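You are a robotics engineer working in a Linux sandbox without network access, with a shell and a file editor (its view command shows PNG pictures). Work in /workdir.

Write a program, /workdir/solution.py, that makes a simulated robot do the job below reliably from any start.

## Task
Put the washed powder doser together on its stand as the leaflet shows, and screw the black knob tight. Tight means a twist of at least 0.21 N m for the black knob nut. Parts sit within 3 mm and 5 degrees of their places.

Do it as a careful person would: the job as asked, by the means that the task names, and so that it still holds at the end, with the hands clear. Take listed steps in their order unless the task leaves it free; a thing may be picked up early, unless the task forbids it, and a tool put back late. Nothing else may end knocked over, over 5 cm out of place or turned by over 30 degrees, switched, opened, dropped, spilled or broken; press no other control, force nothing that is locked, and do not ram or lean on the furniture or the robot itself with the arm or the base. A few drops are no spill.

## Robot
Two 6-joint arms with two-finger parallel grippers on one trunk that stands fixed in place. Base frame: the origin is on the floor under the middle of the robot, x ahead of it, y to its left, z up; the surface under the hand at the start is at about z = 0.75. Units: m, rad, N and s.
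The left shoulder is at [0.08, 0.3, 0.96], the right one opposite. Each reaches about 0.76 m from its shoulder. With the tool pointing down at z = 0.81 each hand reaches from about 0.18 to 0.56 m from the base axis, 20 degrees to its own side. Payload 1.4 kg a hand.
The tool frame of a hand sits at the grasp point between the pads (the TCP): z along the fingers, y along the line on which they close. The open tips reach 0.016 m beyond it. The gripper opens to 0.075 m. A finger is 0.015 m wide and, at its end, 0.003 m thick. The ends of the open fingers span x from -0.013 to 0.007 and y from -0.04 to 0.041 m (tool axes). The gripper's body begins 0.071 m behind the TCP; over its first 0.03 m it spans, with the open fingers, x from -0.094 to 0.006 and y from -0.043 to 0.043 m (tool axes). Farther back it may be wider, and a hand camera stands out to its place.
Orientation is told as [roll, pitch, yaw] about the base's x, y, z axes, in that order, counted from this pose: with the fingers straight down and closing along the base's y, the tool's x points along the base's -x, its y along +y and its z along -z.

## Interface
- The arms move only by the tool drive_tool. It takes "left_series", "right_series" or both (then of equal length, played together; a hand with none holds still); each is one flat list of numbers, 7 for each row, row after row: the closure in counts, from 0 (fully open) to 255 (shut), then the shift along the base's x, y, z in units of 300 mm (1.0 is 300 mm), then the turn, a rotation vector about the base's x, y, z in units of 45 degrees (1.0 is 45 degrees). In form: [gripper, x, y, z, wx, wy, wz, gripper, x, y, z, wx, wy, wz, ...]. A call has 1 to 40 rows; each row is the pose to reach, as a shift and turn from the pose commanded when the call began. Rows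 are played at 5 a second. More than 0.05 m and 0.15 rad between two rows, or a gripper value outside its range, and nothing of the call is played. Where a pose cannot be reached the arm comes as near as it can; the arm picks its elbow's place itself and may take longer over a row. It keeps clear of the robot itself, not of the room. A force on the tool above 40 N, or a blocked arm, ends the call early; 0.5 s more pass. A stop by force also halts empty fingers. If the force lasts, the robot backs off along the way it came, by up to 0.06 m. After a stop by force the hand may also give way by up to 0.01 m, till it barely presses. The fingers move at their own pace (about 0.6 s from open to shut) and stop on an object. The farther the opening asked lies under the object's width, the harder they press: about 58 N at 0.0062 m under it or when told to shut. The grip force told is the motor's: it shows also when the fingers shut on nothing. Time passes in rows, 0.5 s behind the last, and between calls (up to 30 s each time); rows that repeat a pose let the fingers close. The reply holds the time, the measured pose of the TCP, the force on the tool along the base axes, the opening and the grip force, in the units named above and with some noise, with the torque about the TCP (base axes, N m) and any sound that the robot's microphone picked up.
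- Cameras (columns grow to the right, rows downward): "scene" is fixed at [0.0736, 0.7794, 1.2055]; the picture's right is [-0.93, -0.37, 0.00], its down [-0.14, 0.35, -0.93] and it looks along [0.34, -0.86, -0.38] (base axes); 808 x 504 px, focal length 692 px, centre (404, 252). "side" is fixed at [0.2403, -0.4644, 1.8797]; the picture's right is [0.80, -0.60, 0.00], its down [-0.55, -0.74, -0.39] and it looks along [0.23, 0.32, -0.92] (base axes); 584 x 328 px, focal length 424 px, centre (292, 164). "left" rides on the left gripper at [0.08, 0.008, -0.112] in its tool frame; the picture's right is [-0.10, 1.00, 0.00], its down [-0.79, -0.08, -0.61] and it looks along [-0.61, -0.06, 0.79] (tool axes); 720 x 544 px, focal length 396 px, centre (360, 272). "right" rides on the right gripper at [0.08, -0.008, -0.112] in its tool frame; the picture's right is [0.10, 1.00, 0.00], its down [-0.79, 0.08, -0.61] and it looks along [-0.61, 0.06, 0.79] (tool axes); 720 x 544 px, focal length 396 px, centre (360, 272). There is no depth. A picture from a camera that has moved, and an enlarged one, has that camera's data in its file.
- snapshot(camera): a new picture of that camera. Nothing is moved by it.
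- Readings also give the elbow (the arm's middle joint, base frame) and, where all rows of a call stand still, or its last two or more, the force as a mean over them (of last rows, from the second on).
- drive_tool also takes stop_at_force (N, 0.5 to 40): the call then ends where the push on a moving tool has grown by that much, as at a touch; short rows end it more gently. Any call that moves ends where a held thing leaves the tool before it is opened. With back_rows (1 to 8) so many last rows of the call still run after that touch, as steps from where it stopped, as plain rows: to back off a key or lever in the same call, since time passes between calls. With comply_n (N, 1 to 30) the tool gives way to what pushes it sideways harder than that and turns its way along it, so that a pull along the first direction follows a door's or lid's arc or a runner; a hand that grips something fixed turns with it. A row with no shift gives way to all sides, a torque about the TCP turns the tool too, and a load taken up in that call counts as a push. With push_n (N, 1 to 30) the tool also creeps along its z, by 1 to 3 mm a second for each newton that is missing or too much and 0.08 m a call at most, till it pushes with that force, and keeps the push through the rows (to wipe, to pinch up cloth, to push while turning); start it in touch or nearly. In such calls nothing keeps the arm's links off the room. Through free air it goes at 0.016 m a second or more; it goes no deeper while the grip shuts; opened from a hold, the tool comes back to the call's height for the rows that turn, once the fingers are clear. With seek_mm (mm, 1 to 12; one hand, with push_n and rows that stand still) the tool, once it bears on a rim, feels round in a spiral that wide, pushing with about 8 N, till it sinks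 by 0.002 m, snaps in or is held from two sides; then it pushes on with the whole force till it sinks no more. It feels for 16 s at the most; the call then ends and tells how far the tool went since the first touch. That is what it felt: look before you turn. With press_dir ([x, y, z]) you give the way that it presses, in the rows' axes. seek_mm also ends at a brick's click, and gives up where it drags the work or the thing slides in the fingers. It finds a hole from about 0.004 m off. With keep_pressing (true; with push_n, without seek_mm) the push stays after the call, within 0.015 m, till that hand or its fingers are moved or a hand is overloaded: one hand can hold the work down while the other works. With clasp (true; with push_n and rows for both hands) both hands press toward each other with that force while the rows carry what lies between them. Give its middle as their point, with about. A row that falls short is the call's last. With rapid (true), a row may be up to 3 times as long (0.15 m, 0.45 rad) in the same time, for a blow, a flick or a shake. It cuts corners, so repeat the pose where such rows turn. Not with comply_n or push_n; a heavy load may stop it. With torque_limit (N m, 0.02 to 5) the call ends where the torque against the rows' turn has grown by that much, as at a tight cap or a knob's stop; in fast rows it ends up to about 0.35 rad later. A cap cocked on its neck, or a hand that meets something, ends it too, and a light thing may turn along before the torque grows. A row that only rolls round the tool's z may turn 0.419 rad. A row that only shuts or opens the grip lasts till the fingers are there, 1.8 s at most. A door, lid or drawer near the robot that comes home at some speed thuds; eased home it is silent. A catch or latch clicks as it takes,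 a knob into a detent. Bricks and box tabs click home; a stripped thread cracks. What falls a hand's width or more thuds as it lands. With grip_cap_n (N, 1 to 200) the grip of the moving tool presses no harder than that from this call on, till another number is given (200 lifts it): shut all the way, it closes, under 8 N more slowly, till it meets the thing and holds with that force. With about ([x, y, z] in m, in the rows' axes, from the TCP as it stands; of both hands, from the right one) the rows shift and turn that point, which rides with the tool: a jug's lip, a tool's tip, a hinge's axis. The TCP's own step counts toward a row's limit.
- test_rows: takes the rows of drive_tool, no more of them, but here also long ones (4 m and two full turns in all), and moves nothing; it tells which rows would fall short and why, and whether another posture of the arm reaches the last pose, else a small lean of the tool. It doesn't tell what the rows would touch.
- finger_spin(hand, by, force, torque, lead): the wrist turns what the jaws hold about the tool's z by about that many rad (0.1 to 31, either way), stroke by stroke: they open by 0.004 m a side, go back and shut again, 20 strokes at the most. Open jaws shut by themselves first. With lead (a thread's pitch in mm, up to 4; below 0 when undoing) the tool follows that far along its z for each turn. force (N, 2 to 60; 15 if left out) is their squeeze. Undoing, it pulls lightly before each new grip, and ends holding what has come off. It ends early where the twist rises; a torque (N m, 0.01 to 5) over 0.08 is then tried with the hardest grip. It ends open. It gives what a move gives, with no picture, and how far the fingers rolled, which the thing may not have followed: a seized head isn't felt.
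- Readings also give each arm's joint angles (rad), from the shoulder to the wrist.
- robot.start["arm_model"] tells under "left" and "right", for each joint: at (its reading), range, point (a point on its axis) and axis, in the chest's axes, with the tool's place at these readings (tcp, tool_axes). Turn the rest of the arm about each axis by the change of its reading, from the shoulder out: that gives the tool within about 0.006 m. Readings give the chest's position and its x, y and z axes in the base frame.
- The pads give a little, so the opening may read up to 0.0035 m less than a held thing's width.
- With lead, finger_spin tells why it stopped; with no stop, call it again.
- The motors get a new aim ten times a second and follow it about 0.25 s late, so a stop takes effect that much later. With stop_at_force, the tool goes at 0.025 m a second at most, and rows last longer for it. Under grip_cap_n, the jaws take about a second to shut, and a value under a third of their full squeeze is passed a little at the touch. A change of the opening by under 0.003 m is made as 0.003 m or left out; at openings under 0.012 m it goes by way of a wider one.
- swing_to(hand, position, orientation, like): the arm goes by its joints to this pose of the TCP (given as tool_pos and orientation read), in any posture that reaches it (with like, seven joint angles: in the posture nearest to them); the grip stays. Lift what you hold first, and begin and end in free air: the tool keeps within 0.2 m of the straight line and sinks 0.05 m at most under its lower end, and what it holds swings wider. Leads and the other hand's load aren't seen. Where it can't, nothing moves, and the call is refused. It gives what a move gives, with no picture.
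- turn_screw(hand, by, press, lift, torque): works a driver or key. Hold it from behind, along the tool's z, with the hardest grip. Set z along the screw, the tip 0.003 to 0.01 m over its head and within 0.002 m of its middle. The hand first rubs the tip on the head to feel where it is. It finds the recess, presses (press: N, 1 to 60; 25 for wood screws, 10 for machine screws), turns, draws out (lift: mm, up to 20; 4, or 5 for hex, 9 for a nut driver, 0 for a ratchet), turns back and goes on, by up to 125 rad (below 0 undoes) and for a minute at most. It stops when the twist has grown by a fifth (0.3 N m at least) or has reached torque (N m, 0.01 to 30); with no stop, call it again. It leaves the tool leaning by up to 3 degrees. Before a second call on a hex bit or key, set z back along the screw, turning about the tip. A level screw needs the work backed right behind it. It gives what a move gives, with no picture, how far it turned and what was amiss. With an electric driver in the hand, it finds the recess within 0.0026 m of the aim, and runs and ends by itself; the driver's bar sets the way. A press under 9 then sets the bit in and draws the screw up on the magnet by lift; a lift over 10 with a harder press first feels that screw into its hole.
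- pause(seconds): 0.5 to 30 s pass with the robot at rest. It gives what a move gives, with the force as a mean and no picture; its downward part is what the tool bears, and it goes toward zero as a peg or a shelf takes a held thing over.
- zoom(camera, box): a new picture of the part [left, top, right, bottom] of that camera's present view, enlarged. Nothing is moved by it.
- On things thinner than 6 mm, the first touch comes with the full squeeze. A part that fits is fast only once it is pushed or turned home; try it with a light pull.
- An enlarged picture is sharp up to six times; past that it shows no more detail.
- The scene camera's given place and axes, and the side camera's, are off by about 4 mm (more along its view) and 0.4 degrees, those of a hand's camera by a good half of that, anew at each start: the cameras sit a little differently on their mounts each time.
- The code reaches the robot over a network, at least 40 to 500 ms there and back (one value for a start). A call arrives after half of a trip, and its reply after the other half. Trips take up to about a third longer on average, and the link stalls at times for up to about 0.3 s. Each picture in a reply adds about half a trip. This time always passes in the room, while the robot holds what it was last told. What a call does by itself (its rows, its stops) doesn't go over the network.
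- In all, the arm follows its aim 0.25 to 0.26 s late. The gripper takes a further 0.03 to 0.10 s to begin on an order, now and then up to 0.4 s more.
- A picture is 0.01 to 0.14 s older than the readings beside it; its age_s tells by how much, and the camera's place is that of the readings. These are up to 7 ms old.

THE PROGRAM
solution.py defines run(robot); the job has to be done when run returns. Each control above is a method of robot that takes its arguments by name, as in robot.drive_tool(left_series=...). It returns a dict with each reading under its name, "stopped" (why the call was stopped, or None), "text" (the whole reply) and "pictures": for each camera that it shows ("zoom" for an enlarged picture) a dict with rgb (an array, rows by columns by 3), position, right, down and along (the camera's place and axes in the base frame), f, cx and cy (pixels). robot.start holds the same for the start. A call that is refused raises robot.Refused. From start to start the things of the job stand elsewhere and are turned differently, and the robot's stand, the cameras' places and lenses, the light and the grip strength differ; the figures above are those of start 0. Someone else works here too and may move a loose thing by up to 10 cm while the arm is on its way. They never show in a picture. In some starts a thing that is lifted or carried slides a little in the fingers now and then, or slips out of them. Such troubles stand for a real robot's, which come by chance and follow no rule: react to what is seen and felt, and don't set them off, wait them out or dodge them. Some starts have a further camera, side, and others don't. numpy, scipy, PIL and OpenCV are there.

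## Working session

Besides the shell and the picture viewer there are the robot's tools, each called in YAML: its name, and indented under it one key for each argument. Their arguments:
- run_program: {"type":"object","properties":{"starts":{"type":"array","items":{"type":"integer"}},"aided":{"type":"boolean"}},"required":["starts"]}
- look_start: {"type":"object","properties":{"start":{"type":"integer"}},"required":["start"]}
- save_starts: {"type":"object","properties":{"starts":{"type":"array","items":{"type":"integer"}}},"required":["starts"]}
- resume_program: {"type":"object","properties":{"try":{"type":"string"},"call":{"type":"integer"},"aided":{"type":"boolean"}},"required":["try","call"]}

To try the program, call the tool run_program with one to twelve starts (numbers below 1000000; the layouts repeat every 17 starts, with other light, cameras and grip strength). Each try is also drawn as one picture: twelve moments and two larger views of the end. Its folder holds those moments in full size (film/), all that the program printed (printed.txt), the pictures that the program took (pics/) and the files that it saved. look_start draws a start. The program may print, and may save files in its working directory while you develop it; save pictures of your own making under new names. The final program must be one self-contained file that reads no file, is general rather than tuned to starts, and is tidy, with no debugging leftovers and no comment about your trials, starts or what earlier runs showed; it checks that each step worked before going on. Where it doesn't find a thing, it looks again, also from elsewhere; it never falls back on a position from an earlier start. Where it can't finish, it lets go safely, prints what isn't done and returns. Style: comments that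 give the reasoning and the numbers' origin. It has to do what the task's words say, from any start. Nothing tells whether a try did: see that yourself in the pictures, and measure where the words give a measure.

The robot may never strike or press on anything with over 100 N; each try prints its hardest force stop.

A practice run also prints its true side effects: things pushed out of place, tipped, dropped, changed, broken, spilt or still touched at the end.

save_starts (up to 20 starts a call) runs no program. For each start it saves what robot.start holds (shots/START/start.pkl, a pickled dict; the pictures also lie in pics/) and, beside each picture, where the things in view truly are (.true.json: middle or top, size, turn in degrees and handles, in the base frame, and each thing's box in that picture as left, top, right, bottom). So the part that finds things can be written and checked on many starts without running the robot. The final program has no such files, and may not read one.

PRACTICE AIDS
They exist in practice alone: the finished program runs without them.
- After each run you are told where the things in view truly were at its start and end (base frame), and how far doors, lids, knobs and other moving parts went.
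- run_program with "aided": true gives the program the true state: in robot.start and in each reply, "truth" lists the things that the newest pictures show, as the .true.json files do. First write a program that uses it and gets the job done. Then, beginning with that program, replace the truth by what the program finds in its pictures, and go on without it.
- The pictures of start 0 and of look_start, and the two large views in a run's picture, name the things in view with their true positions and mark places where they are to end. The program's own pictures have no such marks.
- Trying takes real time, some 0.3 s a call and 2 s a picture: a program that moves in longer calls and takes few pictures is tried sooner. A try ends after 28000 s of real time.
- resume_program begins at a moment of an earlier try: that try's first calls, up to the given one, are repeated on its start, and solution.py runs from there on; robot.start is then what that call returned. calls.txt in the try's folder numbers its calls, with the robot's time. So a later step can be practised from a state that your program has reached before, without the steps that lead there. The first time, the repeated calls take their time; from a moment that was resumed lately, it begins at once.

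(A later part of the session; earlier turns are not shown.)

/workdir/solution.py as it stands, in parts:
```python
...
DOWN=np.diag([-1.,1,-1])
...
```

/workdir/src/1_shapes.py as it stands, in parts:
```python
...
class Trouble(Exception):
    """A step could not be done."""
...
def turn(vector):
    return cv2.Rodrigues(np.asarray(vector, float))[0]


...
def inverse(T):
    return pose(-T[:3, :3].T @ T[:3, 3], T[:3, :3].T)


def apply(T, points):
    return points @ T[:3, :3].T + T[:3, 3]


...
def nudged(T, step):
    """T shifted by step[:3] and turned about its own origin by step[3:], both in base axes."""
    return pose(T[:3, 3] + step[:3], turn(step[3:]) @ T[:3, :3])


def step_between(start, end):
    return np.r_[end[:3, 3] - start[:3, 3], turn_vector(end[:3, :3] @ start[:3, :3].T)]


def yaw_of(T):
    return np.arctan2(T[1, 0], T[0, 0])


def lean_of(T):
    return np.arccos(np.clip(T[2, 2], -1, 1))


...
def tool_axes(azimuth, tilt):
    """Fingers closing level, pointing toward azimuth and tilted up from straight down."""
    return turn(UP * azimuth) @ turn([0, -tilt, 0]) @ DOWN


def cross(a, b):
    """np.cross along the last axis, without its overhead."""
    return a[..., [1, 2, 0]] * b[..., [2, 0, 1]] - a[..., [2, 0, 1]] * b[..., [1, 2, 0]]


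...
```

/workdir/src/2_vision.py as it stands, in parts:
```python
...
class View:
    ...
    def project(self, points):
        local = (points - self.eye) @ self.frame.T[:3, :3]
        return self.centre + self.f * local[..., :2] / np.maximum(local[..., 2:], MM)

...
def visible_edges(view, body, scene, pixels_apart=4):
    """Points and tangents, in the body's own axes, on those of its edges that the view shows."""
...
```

```bash
cd /workdir && python3 - <<'E'
import pickle,json,glob,numpy as np
for s in range(17):
    T={}
    for f in glob.glob(f'shots/{s}/pics/*.true.json'):
        for t in json.load(open(f))['things']: T[(t['name'],tuple(t['centre']))]=t
    short={'outlet spout':'sp','white wear plate':'wh','blue cup wheel':'bl','measuring cup':'c','yellow top plate':'ye','powder hopper':'ho','black knob nut':'kn','leaflet':'LF','berry powder tub':'tb','orange powder tub':'to'}
    print(s,' '.join('%s(%d,%d%s)'%(short.get(v['name'],v['name']),v['centre'][0]*1000,v['centre'][1]*1000,(',%d'%v['yaw'] if short.get(v['name']) in('wh','bl','ye','ho','LF') else '')) for k,v in sorted(T.items())))
E
ls runs/005_start0/pics | tail -30 | head -3; cat dev/a4.py; cat runs/005_start0/solution.py | head -90
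```

```text
0 tb(738,276) kn(457,0) bl(456,236,-83) LF(730,-394,-91) c(410,-291) c(423,-345) c(440,-146) to(737,151) sp(386,71) ho(548,-474,-2) wh(590,178,-64) ye(577,-307,-113)
1 tb(680,420) kn(505,65) bl(463,328,-70) LF(834,-232,-77) c(464,-157) c(497,-49) c(532,-273) to(709,299) sp(398,182) ho(668,-370,27) wh(569,260,-42) ye(666,-176,-97)
2 tb(764,124) kn(389,-106) bl(526,135,-98) LF(630,-488,-101) c(339,-374) c(364,-435) c(402,-249) sp(390,8) ho(386,-537,-23) wh(596,26,-67) ye(493,-403,-122)
3 tb(759,250) kn(473,-4) bl(466,240,-76) LF(738,-419,-92) c(430,-292) c(457,-387) c(459,-130) to(756,125) sp(392,41) ho(516,-479,5) wh(611,125,-57) ye(578,-323,-118)
4 tb(672,424) kn(428,100) bl(421,337,-61) LF(822,-229,-77) c(442,-9) c(463,-156) c(524,-241) to(700,302) sp(483,100) ho(610,-330,21) wh(560,265,-42) ye(636,-170,-94)
5 tb(695,386) kn(449,75) bl(463,303,-72) LF(814,-274,-80) c(481,-151) c(503,-221) c(504,-65) to(718,263) sp(396,143) ho(591,-390,16) wh(574,244,-50) ye(640,-204,-100)
6 tb(766,184) kn(450,-37) bl(517,182,-76) LF(688,-449,-95) c(349,-394) c(370,-254) c(475,-163) to(752,60) sp(384,-2) ho(478,-521,-18) wh(608,71,-61) ye(536,-373,-114)
7 tb(669,430) kn(410,132) bl(393,340,-63) LF(826,-223,-74) c(430,-40) c(451,-112) c(508,-131) to(699,308) sp(435,211) ho(620,-365,23) wh(559,276,-45) ye(623,-148,-80)
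8 tb(730,248) kn(410,-81) bl(454,215,-80) LF(722,-422,-91) c(375,-349) c(395,-190) c(485,-226) to(729,123) sp(384,65) ho(480,-500,4) wh(584,120,-56) ye(564,-338,-109)
9 tb(688,366) kn(375,107) bl(439,296,-79) LF(780,-298,-82) c(413,-157) c(420,-85) c(500,-293) to(705,242) sp(406,185) ho(542,-366,11) wh(563,217,-47) ye(600,-192,-97)
10 tb(757,119) kn(389,-62) bl(475,140,-89) LF(641,-532,-101) c(303,-456) c(358,-370) c(453,-204) sp(449,12) ho(441,-597,-4) wh(589,9,-68) ye(497,-413,-120)
11 kn(396,-119) bl(529,114,-87) LF(627,-572,-103) c(341,-315) c(384,-419) c(393,-361) sp(497,4) ho(436,-592,-9) wh(626,-19,-70) ye(502,-444,-121)
12 tb(654,433) kn(374,119) bl(407,351,-58) LF(797,-242,-78) c(452,-52) c(479,-188) c(486,-101) to(681,311) sp(392,223) ho(611,-358,17) wh(541,275,-42) ye(628,-178,-93)
13 tb(661,439) kn(469,153) bl(414,349,-56) LF(816,-227,-78) c(422,-71) c(465,-183) c(509,-139) to(690,317) sp(399,224) ho(581,-338,20) wh(544,301,-47) ye(637,-158,-96)
14 tb(666,404) kn(406,91) bl(442,320,-73) LF(793,-254,-79) c(412,-41) c(455,-293) c(491,-182) to(690,282) sp(359,153) ho(600,-375,-5) wh(549,249,-44) ye(622,-187,-102)
15 tb(725,269) kn(386,-64) bl(513,249,-82) LF(712,-396,-92) c(375,-284) c(446,-168) c(459,-101) to(724,144) sp(425,118) ho(492,-468,5) wh(579,141,-56) ye(550,-292,-108)
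16 tb(767,233) kn(486,39) bl(521,206,-92) LF(735,-434,-92) c(406,-308) c(431,-415) c(468,-136) to(762,108) sp(447,100) ho(502,-500,-6) wh(618,85,-70) ye(585,-330,-112)
166_left.json
166_left.png
168_left.json
from kin0 import *
import glob
np.set_printoptions(suppress=True,precision=2,linewidth=200)
LOG=pickle.load(open('../runs/005_start0/log.pkl','rb'))
A=Arm(S,'right');E=[];T=[];Q=[]
def axes(a,q):
    R=np.eye(3);t=np.zeros(3);P=[];X=[]
    for i in range(6):
        P.append(R@a.pt[i]+t);X.append(R@a.ax[i]);Ri=rv(a.ax[i]*(q[i]-a.at[i])); t=t+R@(a.pt[i]-Ri@a.pt[i]); R=R@Ri
    return np.array(P),np.array(X),R@a.p0+t
for i,(tag,n,cp,cR,r) in enumerate(LOG[:112]):
    if n!='right' or tag=='pic':continue
    p=np.array(r[n+'_tool_pos']);R=Rot.from_euler('xyz',r[n+'_orientation']).as_matrix()@DOWN
    qr=np.array(r[n+'_joint angles'])[IDX]
    qc=A.ik(cp,cR,qr)[0];q=A.ik(p,R,qr)[0];P,X,t=axes(A,q)
    J=np.c_[np.cross(X,t-P),X];E.append(qc-q);T.append(J@np.r_[r[n+'_ft_force'],r[n+'_wrist_torque']]);Q.append(q-qr)
E=np.array(E);T=np.array(T)
for j in range(6):
    k=np.polyfit(E[:,j],T[:,j],1);print(j,k,np.corrcoef(E[:,j],T[:,j])[0,1].round(2),np.percentile(E[:,j],[5,50,95])*1000,np.percentile(T[:,j],[5,50,95]))
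print(np.std(Q,0)*1000)
for n in('left','right'):
    A=Arm(S,n);D=[]
    for tag,m,cp,cR,r in LOG:
        if m==n and tag=='look':
            p,R=A.fk(np.array(r[n+'_joint angles'])[IDX]);D.append(np.r_[(p-r[n+'_tool_pos'])*1000,1000*Rot.from_matrix(R@(Rot.from_euler('xyz',r[n+'_orientation']).as_matrix()@DOWN).T).as_rotvec()])
    print(np.mean(D,0),np.std(D,0))
import numpy as np, pickle
from scipy.spatial.transform import Rotation as Rot
DOWN=np.diag([-1.,1,-1])
def rv(v): return Rot.from_rotvec(v).as_matrix()
def ori(az,tilt): return rv([0,0,az])@rv([0,-tilt,0])@DOWN
LOG=[]
class H:
    def __init__(s,robot,n):
        s.r=robot;s.n=n;s.read(robot.start);s.cp,s.cR=s.p.copy(),s.R.copy();s.g=0
    def read(s,r):
        s.p=np.array(r[s.n+'_tool_pos']);s.R=Rot.from_euler('xyz',r[s.n+'_orientation']).as_matrix()@DOWN;s.last=r
    def rows(s,poses,tag='',**k):
        rows=[]
        for p,R in poses: rows+=[s.g,*((p-s.cp)/.3),*(Rot.from_matrix(R@s.cR.T).as_rotvec()/(np.pi/4))]
        r=s.r.drive_tool(**{s.n+'_series':[float(x) for x in rows]},**k);s.read(r);s.cp,s.cR=poses[-1][0].copy(),poses[-1][1].copy()
        LOG.append((tag,s.n,s.cp,s.cR,r));return r
    def go(s,p,R,tag=''):
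        p=np.array(p);w=Rot.from_matrix(R@s.cR.T).as_rotvec();n=int(max(np.linalg.norm(p-s.cp)/.03,np.linalg.norm(w)/.1))+1
        return s.rows([(s.cp+(p-s.cp)*k/n,rv(w*k/n)@s.cR) for k in range(1,n+1)],tag)
    def snap(s,tag):
        r=s.r.snapshot(camera=s.n);LOG.append((tag,s.n,s.cp,s.cR,r))
def run(robot):
    L,R=H(robot,'left'),H(robot,'right')
    L.go([.4,.35,1.0],ori(0,.5))
    R.go([.45,-.3,.98],ori(0,.5))
    c=np.array([.57,-.08,.97]);O=ori(.35,.7)
    R.go(c,O,'arrive')
    R.rows([(c,O)]*5,'wait')
    for ax in range(3):
        e=np.eye(3)[ax]*.001
        for k in list(range(2,13,2))+list(range(10,-13,-2))+list(range(-10,1,2)): R.go(c+e*k,O,f'step{ax}')
    rng=np.random.default_rng(0)
    for amp in (0,.008,.016):
      for i in range(4):
        d=rng.normal(size=3);d*=.03/np.linalg.norm(d)
        R.go(c+d,O,'away');R.go(c,O,'back')
        if amp:
            n=16;R.rows([(c+amp*(1-k/n)*np.array([np.cos(k*np.pi/2),np.sin(k*np.pi/2),(-1)**k*.8]),O) for k in range(n+1)],f'dither{amp}')
    for h,sg in ((R,-1),(L,1)):
        for i in range(14):
            tilt=rng.uniform(.15,.9);az=-sg*rng.uniform(.15,.75)
            O=ori(az,tilt);look=O@np.array([-.61,0,.79]);look=look*.75+O[:,2]*.35;look/=np.linalg.norm(look)
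            cam=np.array([.6,-.05,.85])-look*rng.uniform(.24,.32)
            p=cam-O@np.array([.08,0,-.112]);p[2]=max(p[2],.95)
            h.go(p,O,'look');h.snap('pic')
        if h is R:
            h.go([.45,-.3,1.],ori(0,.6))
    L.go([.4,.35,1.0],ori(0,.5))
    LOG.append(('scene','',0,0,robot.snapshot(camera='scene')))
    pickle.dump(LOG,open('log.pkl','wb'))
```

```bash
cd /workdir && python3 - <<'E'
import cv2,numpy as np,glob
fs=sorted(glob.glob('runs/005_start0/pics/1*_*.png'))
ims=[cv2.resize(cv2.imread(f),(360,272)) for f in fs[::3][:9]]
cv2.imwrite('pics/mont.png',np.vstack([np.hstack(ims[i:i+3]) for i in (0,3,6)]))
E
```

```text
(no output)
```

View /workdir/pics/mont.png

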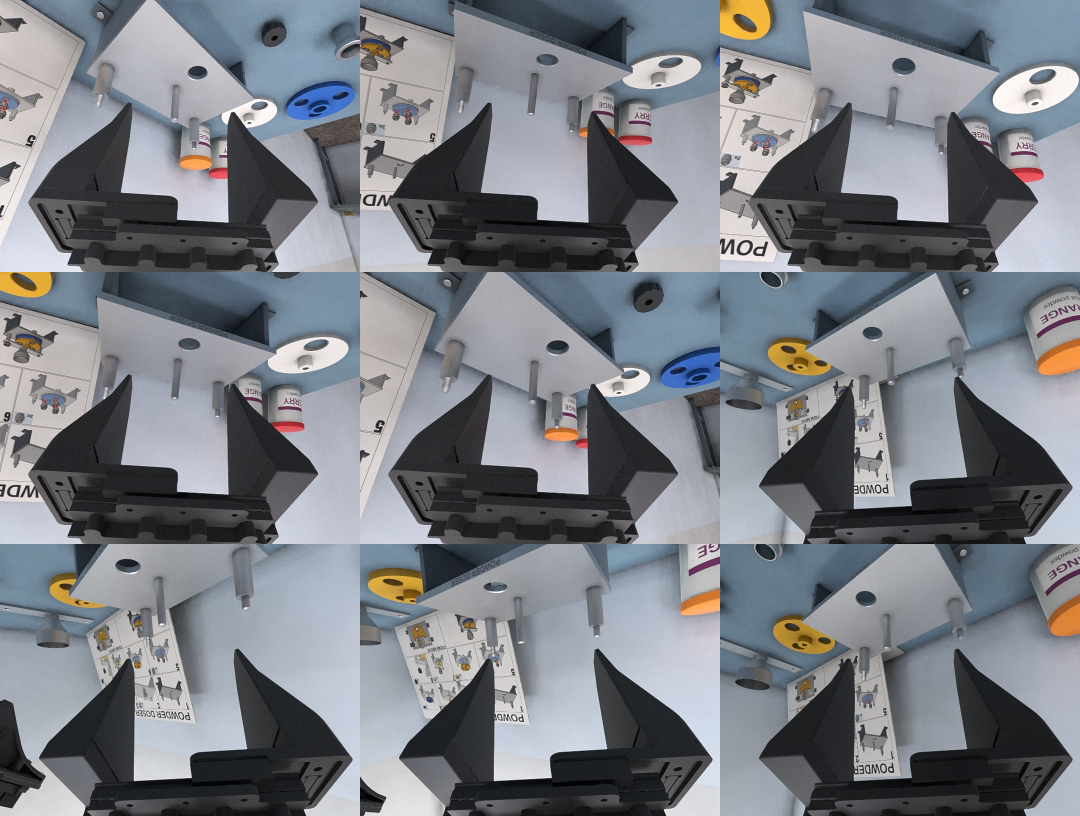

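```bash
cd /workdir && cat > src/3_arm.py <<'E'
# ----------------------------------------------------------------------------------------- arms

JOINTS = [0, 1, 3, 4, 5, 6]  # the third of the seven angles in a reading belongs to no joint
# Friction holds a joint still while its command is within this much of it (measured by moving
# to and fro; each arm goes on learning its own).  At the tool that comes to 8 mm in height.
DEAD_BAND = np.array([4.5, 20, 14, 14, 9, 8]) * 1e-3
BENT_ELBOW = 0.3  # a straighter arm gains no more reach and is hard to steer
# Balls round the hand (tool frame: x, y, z, radius), for keeping the two arms apart.
HAND_BALLS = np.array([(-5, -30, -5, 25), (-5, 30, -5, 25), (-20, -30, -55, 45), (-20, 30, -55, 45),
                       (-65, -25, -65, 45), (-65, 25, -65, 45), (-44, 0, -120, 45),
                       (30, 0, -122, 25), (85, 0, -121, 28)]) * MM


def from_axes(axes):
    """The turn whose columns are nearest to these three rounded axes."""
    u, _, v = np.linalg.svd(np.array(axes, float).T)
    return u @ v


def camera_pose(picture):
    return pose(picture["position"], from_axes([picture["right"], picture["down"], picture["along"]]))


def eased(count):
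    """Fractions of a way, starting and ending slowly; the longest step is 1.5 / count."""
    s = np.arange(1, count + 1) / count
    return s * s * (3 - 2 * s)


class Arm:
    """One arm.  q is its joint angles as read; pose is where its tool truly is.

    The two differ by an offset in each joint's zero and a small one at the flange, which
    Workplace.calibrate() finds.
    """

    def __init__(self, robot, name):
        self.robot, self.name = robot, name
        model = robot.start["arm_model"][name]
        chest = pose(robot.start["chest position"], from_axes(robot.start["chest axes"]))
        self.home, self.limits = np.array(model["at"])[JOINTS], np.array(model["range"])[JOINTS]
        self.pivots = apply(chest, np.array(model["point"])[JOINTS])
        axes = np.array(model["axis"])[JOINTS] @ chest[:3, :3].T
        self.axes = axes / np.linalg.norm(axes, axis=1)[:, None]
        self.tool = chest @ pose(model["tcp"], from_axes(model["tool_axes"]))
        self.side = np.sign(self.pivots[0, 1])
        self.offsets, self.flange = np.zeros(6), np.zeros(6)
        self.read(robot.start)
        self.given_mount = inverse(self.chain(self.q)[2]) @ camera_pose(robot.start["pictures"][name])
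        self.mount = self.given_mount
        self.command, self.closure = self.q, 0.0
        # A joint moves once its command leads it by centre + band or by centre - band.
        self.centre, self.band, self.last_way = np.zeros(6), DEAD_BAND, np.zeros(6)
        self.load, self.grasp = None, None  # the body in the fingers, and its pose in the tool frame

    # Kinematics

    def chain(self, q):
        """The joints' pivots and axes and the tool's pose, by the robot's own model."""
        R, shift, pivots, axes = np.eye(3), np.zeros(3), [], []
        for pivot, axis, angle in zip(self.pivots, self.axes, q - self.home):
            pivots.append(R @ pivot + shift)
            axes.append(R @ axis)
            R = R @ turn(axis * angle)
            shift = pivots[-1] - R @ pivot
        return np.array(pivots), np.array(axes), pose(shift, R) @ self.tool

    def jacobian(self, q, point):
        pivots, axes, _ = self.chain(q)
        return np.c_[cross(axes, point - pivots), axes].T

    def unchain(self, T, q):
        """Inverse of chain() by Newton's method from q; None where it finds no answer."""
        for _ in range(14):
            pivots, axes, here = self.chain(q)
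            miss = step_between(here, T)
            if np.abs(miss).max() < 1e-5:
                return q
            J = np.c_[cross(axes, here[:3, 3] - pivots), axes].T
            step = np.linalg.solve(J.T @ J + 1e-7 * np.eye(6), J.T @ miss)
            q = q + step / max(1, np.abs(step).max() / 0.5)
        return None

    def pose_at(self, q):
        return self.chain(q + self.offsets)[2] @ nudged(np.eye(4), self.flange)

    @property
    def pose(self):
        return self.pose_at(self.q)

    def bearing(self, point):
        return np.arctan2(point[1] - self.pivots[0, 1], point[0] - self.pivots[0, 0])

    def leeway(self, q):
        """How far the joints are from the ends of their useful ranges."""
        return min((q - self.limits[:, 0]).min() - 0.06, (self.limits[:, 1] - q).min() - 0.06, q[2] - BENT_ELBOW)

    def angles(self, T, near=None):
        """The angles that put the tool truly at T, or None if that is out of reach."""
        if near is None:
            near = np.r_[self.bearing(T[:3, 3]), self.home[1:3], 0.3, self.home[4:]]
        q = self.unchain(T @ inverse(nudged(np.eye(4), self.flange)), near + self.offsets)
        return None if q is None or self.leeway(q - self.offsets) < 0 else q - self.offsets

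    def balls(self, q):
        """Middles and radii of balls that cover the arm from the elbow on, and its load."""
        pivots, _, T = self.chain(q + self.offsets)
        links = np.vstack([np.linspace(pivots[2], pivots[3], 6), pivots[4:]])
        middles, radii = [links, apply(T, HAND_BALLS[:, :3])], [np.full(len(links), 0.05), HAND_BALLS[:, 3]]
        if self.load:
            middles.append([apply(T @ self.grasp, self.load.shape.middle)])
            radii.append([0.8 * self.load.shape.extent])
        return np.vstack(middles), np.concatenate(radii)

    # Readings

    def read(self, reply):
        roll, pitch, yaw = reply[self.name + "_orientation"]
        T = pose(reply[self.name + "_tool_pos"], turn([0, 0, yaw]) @ turn([0, pitch, 0]) @ turn([roll, 0, 0]) @ DOWN)
        self.q = np.array(reply[self.name + "_joint angles"])[JOINTS]
        self.refine(T)
        self.opening = reply[self.name + "_gripper_width"]
        self.torque = np.array(reply[self.name + "_wrist_torque"])

    def refine(self, T):
        """The tool's pose is told more finely than the angles are."""
        q = self.unchain(T, self.q)
        self.q = self.q if q is None else q

    def picture(self, box=None):
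        if box is None:
            picture = self.robot.snapshot(camera=self.name)["pictures"][self.name]
        else:
            picture = self.robot.zoom(camera=self.name, box=box)["pictures"]["zoom"]
        self.refine(camera_pose(picture) @ inverse(self.given_mount))
        return picture

    # Moves

    def play(self, commands, **options):
        """Send these commanded angles as rows.  Returns why the robot stopped, or None."""
        steps, last = [], self.command
        for command in commands:
            way = step_between(self.chain(last)[2], self.chain(command)[2])
            count = 1 + int(max(np.linalg.norm(way[:3]) / 0.045, np.linalg.norm(way[3:]) / 0.14))
            steps += list(np.linspace(last, command, count + 1)[1:])
            last = command
        for first in range(0, len(steps), 40):
            origin, rows = self.chain(self.command)[2], []
            for self.command in steps[first:first + 40]:
                way = step_between(origin, self.chain(self.command)[2])
                rows += [self.closure, *(way[:3] / 0.3), *(way[3:] / (45 * DEG))]
            reply = self.robot.drive_tool(**{self.name + "_series": [float(x) for x in rows]}, **options)
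            self.read(reply)
            note_call(self, reply, len(rows) // 7)  #dev
            if reply["stopped"] or "out of reach" in reply["text"]:
                self.command, self.last_way = self.q + self.centre, np.zeros(6)
                if reply["stopped"]:
                    return reply["stopped"]
        return None

    def follow(self, path, touching=False, **options):
        """Move through these angles, leading each joint by its dead band.

        The path starts from where the arm is, so a push that was left over is given up first.
        What the joints lag in the end teaches their bands, unless the tool may be touching.
        """
        start, commands, ways = self.q, [], np.zeros(6)
        lead = np.clip(self.command - start, self.centre - self.band, self.centre + self.band)
        for before, q in zip([start, *path], path):
            ways = np.where(np.abs(q - before) > 2e-4, np.sign(q - before), ways)
            lead = np.where(ways != 0, self.centre + ways * self.band, lead)
            if not commands:  # take up most of the slack first, so that all joints start together
                commands.append(start + 0.8 * lead + 0.2 * (self.command - start))
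            commands.append(q + lead)
        stopped = self.play(commands + commands[-1:], **options)
        if not (touching or stopped):
            lead, moved = self.command - self.q, (ways != 0) & (np.abs(self.q - start) > 1e-3)
            wider = np.where(moved & (ways == -self.last_way), ways * (lead - self.centre) - self.band, 0)
            self.band = np.clip(self.band + 0.1 * wider, 0.4 * DEAD_BAND, 2.5 * DEAD_BAND)
            self.centre = np.where(moved, lead - ways * self.band,
                                   np.clip(self.centre, lead - self.band, lead + self.band))
            self.last_way = np.where(moved, ways, self.last_way)
        return stopped

    def straight(self, T, pace=0.012):
        """Angles along the straight way to T, at most pace (m) apart; None if out of reach."""
        start = self.pose
        way = step_between(start, T)
        count = 1 + int(1.5 * max(np.linalg.norm(way[:3]), 0.2 * np.linalg.norm(way[3:])) / pace)
        path = [self.q]
        for fraction in eased(count):
            q = self.unchain(nudged(start, fraction * way) @ inverse(nudged(np.eye(4), self.flange)),
                             path[-1] + self.offsets)
            if q is None or self.leeway(q - self.offsets) < -0.045:
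                return None
            path.append(q - self.offsets)
        return path[1:]

    def move(self, T, pace=0.012, touching=False):
        path = self.straight(T, pace)
        if path is None:
            raise Trouble("a pose is out of reach")
        return self.follow(path, touching)

    def miss(self, T):
        """How far the tool is from T; a turn counts as the way it makes 60 mm away."""
        way = step_between(self.pose, T)
        return max(np.linalg.norm(way[:3]), 0.06 * np.linalg.norm(way[3:]))

    def settle(self, T, within=0.6 * MM, tries=5):
        """Move to T through free air and correct what the readings show to be left."""
        for _ in range(tries):
            if self.miss(T) < within or self.move(T):
                break
        note("settle", self.name, _, step_between(self.pose, T) * 1000)  #dev

    def relax(self):
        """Stop pushing on whatever the tool touches."""
        self.last_way = np.zeros(6)
        self.play([self.q + self.centre] * 2)

    def open(self, opening):
        self.closure = 255 * max(0.0, 1 - opening / FULLY_OPEN)
        self.load = None
        self.play([self.command] * 2)

    def shut(self, force):
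        self.closure = 255.0
        self.play([self.command] * 3, grip_cap_n=force)
E
cat > dev/hooks.py <<'E'
# ---- development hooks
import pickle, time, os
np.set_printoptions(suppress=True, precision=1, linewidth=220, floatmode="fixed")
LOGF = open("log.txt", "a") if not os.environ.get("OFFLINE") else None
CALLS = [0]
T0 = time.time()
def note(*a):
    s = "[%d %.0fs] " % (CALLS[0], time.time() - T0) + " ".join(("%.2f" % x if isinstance(x, float) else str(x)) for x in a)
    if LOGF: LOGF.write(s + "\n"); LOGF.flush()
    else: print(s)
def note_call(arm, reply, n):
    t = reply["text"]
    extra = [l for l in t.split("\n") if any(w in l.lower() for w in ("sound", "reach", "stop", "thud", "click", "crack", "slip", "left the"))]
    T = arm.pose
    note("  drive", arm.name, n, "t=%.0f" % reply.get("clock", -1), T[:3, 3] * 1000, "w=%.1f" % (arm.opening * 1000), "lead", (arm.command - arm.q) * 1000,
         "F", np.array(reply[arm.name + "_ft_force"]), "Mz %.2f" % arm.torque[2], reply["stopped"] or "", " | ".join(extra)[:300])
def show(T): return "%s yaw %.1f lean %.1f" % (T[:3, 3] * 1000, yaw_of(T) / DEG, lean_of(T) / DEG)
def overlay(views, bodies, scene, tag):
    ims = []
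    for view in views:
        im = cv2.resize(np.ascontiguousarray(view.rgb[..., ::-1]), None, fx=1.5, fy=1.5, interpolation=cv2.INTER_CUBIC)
        for k, b in enumerate(bodies):
            p, _ = visible_edges(view, b, list(bodies) + [s for s in scene if s not in bodies])
            for u in view.project(apply(b.T, p)):
                cv2.circle(im, tuple(int(x) for x in ((u + .5) * 1.5 - .5) * 16), 14, (0, 0, 255) if b.kind else (0, 255, 0), -1, cv2.LINE_AA, 4)
        ims.append(cv2.resize(im[::-1, ::-1], (int(im.shape[1] * 816 / im.shape[0]), 816)))
    cv2.imwrite("ov_%03d_%s.jpg" % (CALLS[0], tag.replace(" ", "_")), np.hstack(ims))
class Counted:
    def __init__(self, robot):
        self.r = robot; self.start = robot.start; self.Refused = robot.Refused; self.replies = []
    def __getattr__(self, name):
        f = getattr(self.r, name)
        def call(**k):
            CALLS[0] += 1
            r = f(**k)
            if "truth" in r and name in ("snapshot", "zoom") and TRUTH:
                note("    truth", [(t["name"][:9], t["centre"], t["yaw"], t["tilt"]) for t in r["truth"] if "tub" not in t["name"] and "leaf" not in t["name"]])
            return r
        return call
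    def __reduce__(self): return (int, ())
TRUTH = False
E
cat > dev/build.py <<'E'
import sys, glob, re
"""build.py [final] | build.py extra.py  -> solution.py"""
src = "\n\n".join(open(f).read().rstrip("\n") + "\n" for f in sorted(glob.glob("/workdir/src/*.py")))
if sys.argv[1:2] == ["final"]:
    src = "".join(l for l in src.splitlines(True) if not l.rstrip().endswith("#dev"))
else:
    src += "\n\n" + open("/workdir/dev/hooks.py").read()
    for f in sys.argv[1:]:
        src += "\n\n" + open(f).read()
open("/workdir/solution.py", "w").write(src)
compile(src, "solution.py", "exec")
print(len(src.splitlines()), "lines")
E
cat > dev/off.py <<'E'
import os, glob
os.environ["OFFLINE"] = "1"
for _f in sorted(glob.glob("/workdir/src/*.py")) + ["/workdir/dev/hooks.py"]:
    exec(compile(open(_f).read(), _f, "exec"))
class Fake:
    Refused = RuntimeError
    def __init__(s, n): s.start = pickle.load(open(f"/workdir/shots/{n}/start.pkl", "rb"))
E
cd dev && python3 - <<'E'
exec(open('off.py').read())
a=Arm(Fake(0),'right')
for e in (0.04,.1,.2,.3,.4,.5,.6):
    q=a.home.copy();q[2]=e;p=a.chain(q)[0];print(e,np.linalg.norm(p[3]-p[1])*1000)
t=time.time()
for i in range(100): q=a.angles(pose([.58,-.06,.9],tool_axes(.4,.8)))
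print(q*1000,time.time()-t)
print(a.given_mount[:3,3]*1000, apply(inverse(a.pose),a.chain(a.q)[0])*1000)
print(Fake(0).start['text'][:1500])
E
head -c 600 ../runs/005_start0/calls.txt; python3 -c "
import pickle;L=pickle.load(open('/workdir/runs/005_start0/log.pkl','rb'));print(L[3][4]['text']);print([r['text'][:400] for t,_,_,_,r in L if 'reach' in r['text']][:2])"
```

```text
0.04 513.6338287881408
0.1 514.9501654442774
0.2 516.1143799871162
0.3 515.9892481838401
0.4 514.5750832877608
0.5 511.8754255338737
0.6 507.89703344496763
[ 438.0  686.2 1386.6  269.3 1598.0   26.4] 0.04478716850280762
[  79.6   -7.6 -112.6] [[ 339.8    4.2  -40.7]
 [ 319.1    3.5  -81.2]
 [ 196.8   -0.5 -315.2]
 [ -44.0   -1.0 -240.3]
 [ -83.6   -0.3 -166.3]
 [ -44.1   -0.1 -131.1]]
clock: 0.0
left_tool_pos: [0.3964, 0.3043, 0.8851]
left_orientation: [0.01, -0.001, 0.0]
left_ft_force: [0.2, 0.1, -0.1]
left_wrist_torque: [0.01, 0.03, -0.02]
left_gripper_width: 0.0751
left_grip_force: 0.0
left_joint angles: [-0.007, 0.464, 0.0, 1.632, 1.045, 1.581, -0.007]
left_elbow: [0.1982, 0.3011, 1.196]
right_tool_pos: [0.4006, -0.3005, 0.8847]
right_orientation: [-0.014, -0.018, 0.012]
right_ft_force: [-0.2, -0.6, -0.8]
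right_wrist_torque: [0.01, 0.01, 0.04]
right_gripper_width: 0.0751
right_grip_force: 0.0
right_joint angles: [0.005, 0.464, 0.0, 1.63, 1.031, 1.585, -0.007]
right_elbow: [0.1979, -0.2988, 1.1961]
chest position: [0.0001, 0.0002, 0.9601]
chest axes: [[1.0, 0.0, 0.0], [0.0, 1.0, 0.0], [0.0, 0.0, 1.0]]
1 1.7 s drive_tool
2 3.5 s drive_tool
3 6.1 s drive_tool
4 7.9 s drive_tool
5 8.9 s drive_tool
6 9.8 s drive_tool
7 10.8 s drive_tool
8 11.8 s drive_tool
9 12.8 s drive_tool
10 13.8 s drive_tool
11 14.8 s drive_tool
12 15.8 s drive_tool
13 16.8 s drive_tool
14 17.8 s drive_tool
15 18.8 s drive_tool
16 19.8 s drive_tool
17 20.8 s drive_tool
18 21.8 s drive_tool
19 22.8 s drive_tool
20 23.8 s drive_tool
21 24.8 s drive_tool
22 25.8 s drive_tool
23 26.8 s drive_tool
24 27.8 s drive_tool
25 28.8 s drive_tool
26 29.8 s drive_tool
27 30.8 s drive_tool
28 31.8 s drive_tool
29 32.8 s drive_tool
30 33.clock: 7.9
left_tool_pos: [0.3995, 0.3503, 0.9992]
left_orientation: [0.005, -0.492, -0.002]
left_ft_force: [1.1, -0.6, 0.4]
left_mean force: [1.02, -0.22, 0.65]
left_wrist_torque: [0.01, 0.01, 0.02]
left_gripper_width: 0.0751
left_grip_force: 0.1
left_joint angles: [-0.164, -0.01, 0.0, 1.791, 0.874, 1.499, -0.147]
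left_elbow: [0.077, 0.3031, 1.2241]
right_tool_pos: [0.5692, -0.0806, 0.9769]
right_orientation: [0.014, -0.711, 0.337]
right_ft_force: [-3.2, -1.2, -0.6]
right_mean force: [-2.69, -1.62, -1.06]
right_wrist_torque: [0.02, 0.0, -0.01]
right_gripper_width: 0.0751
right_grip_force: 0.1
right_joint angles: [0.414, 0.649, 0.0, 1.093, 0.689, 1.606, 0.058]
right_elbow: [0.224, -0.228, 1.1697]
right joints allow a turn about the tool's z of: [1.92, -2.094]
chest position: [0.0001, 0.0002, 0.9601]
chest axes: [[1.0, 0.0, 0.0], [0.0, 1.0, 0.0], [0.0, 0.0, 1.0]]
['clock: 151.1\nleft_tool_pos: [0.3995, 0.3503, 0.9992]\nleft_orientation: [0.005, -0.492, -0.002]\nleft_ft_force: [0.5, -0.2, 0.7]\nleft_wrist_torque: [0.02, 0.02, 0.02]\nleft_gripper_width: 0.0751\nleft_grip_force: 0.1\nleft_joint angles: [-0.164, -0.012, 0.0, 1.791, 0.874, 1.499, -0.147]\nleft_elbow: [0.077, 0.3031, 1.2241]\nright_tool_pos: [0.5234, -0.0982, 0.9851]\nright_orientation: [-0.033, -0.359, 0.5', 'clock: 187.4\nleft_tool_pos: [0.5124, 0.0309, 0.9895]\nleft_orientation: [-0.004, -0.454, -0.733]\nleft_ft_force: [-0.1, 0.2, 1.0]\nleft_wrist_torque: [-0.03, 0.04, -0.02]\nleft_gripper_width: 0.0751\nleft_grip_force: 0.0\nleft_joint angles: [0.524, 0.976, 0.0, 0.353, 1.37, 1.477, -0.19]\nleft_elbow: [0.2672, 0.1811, 1.108]\nleft hand out of reach, approached as far as the arm can: row 5 (row 5: the arm ca']
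```

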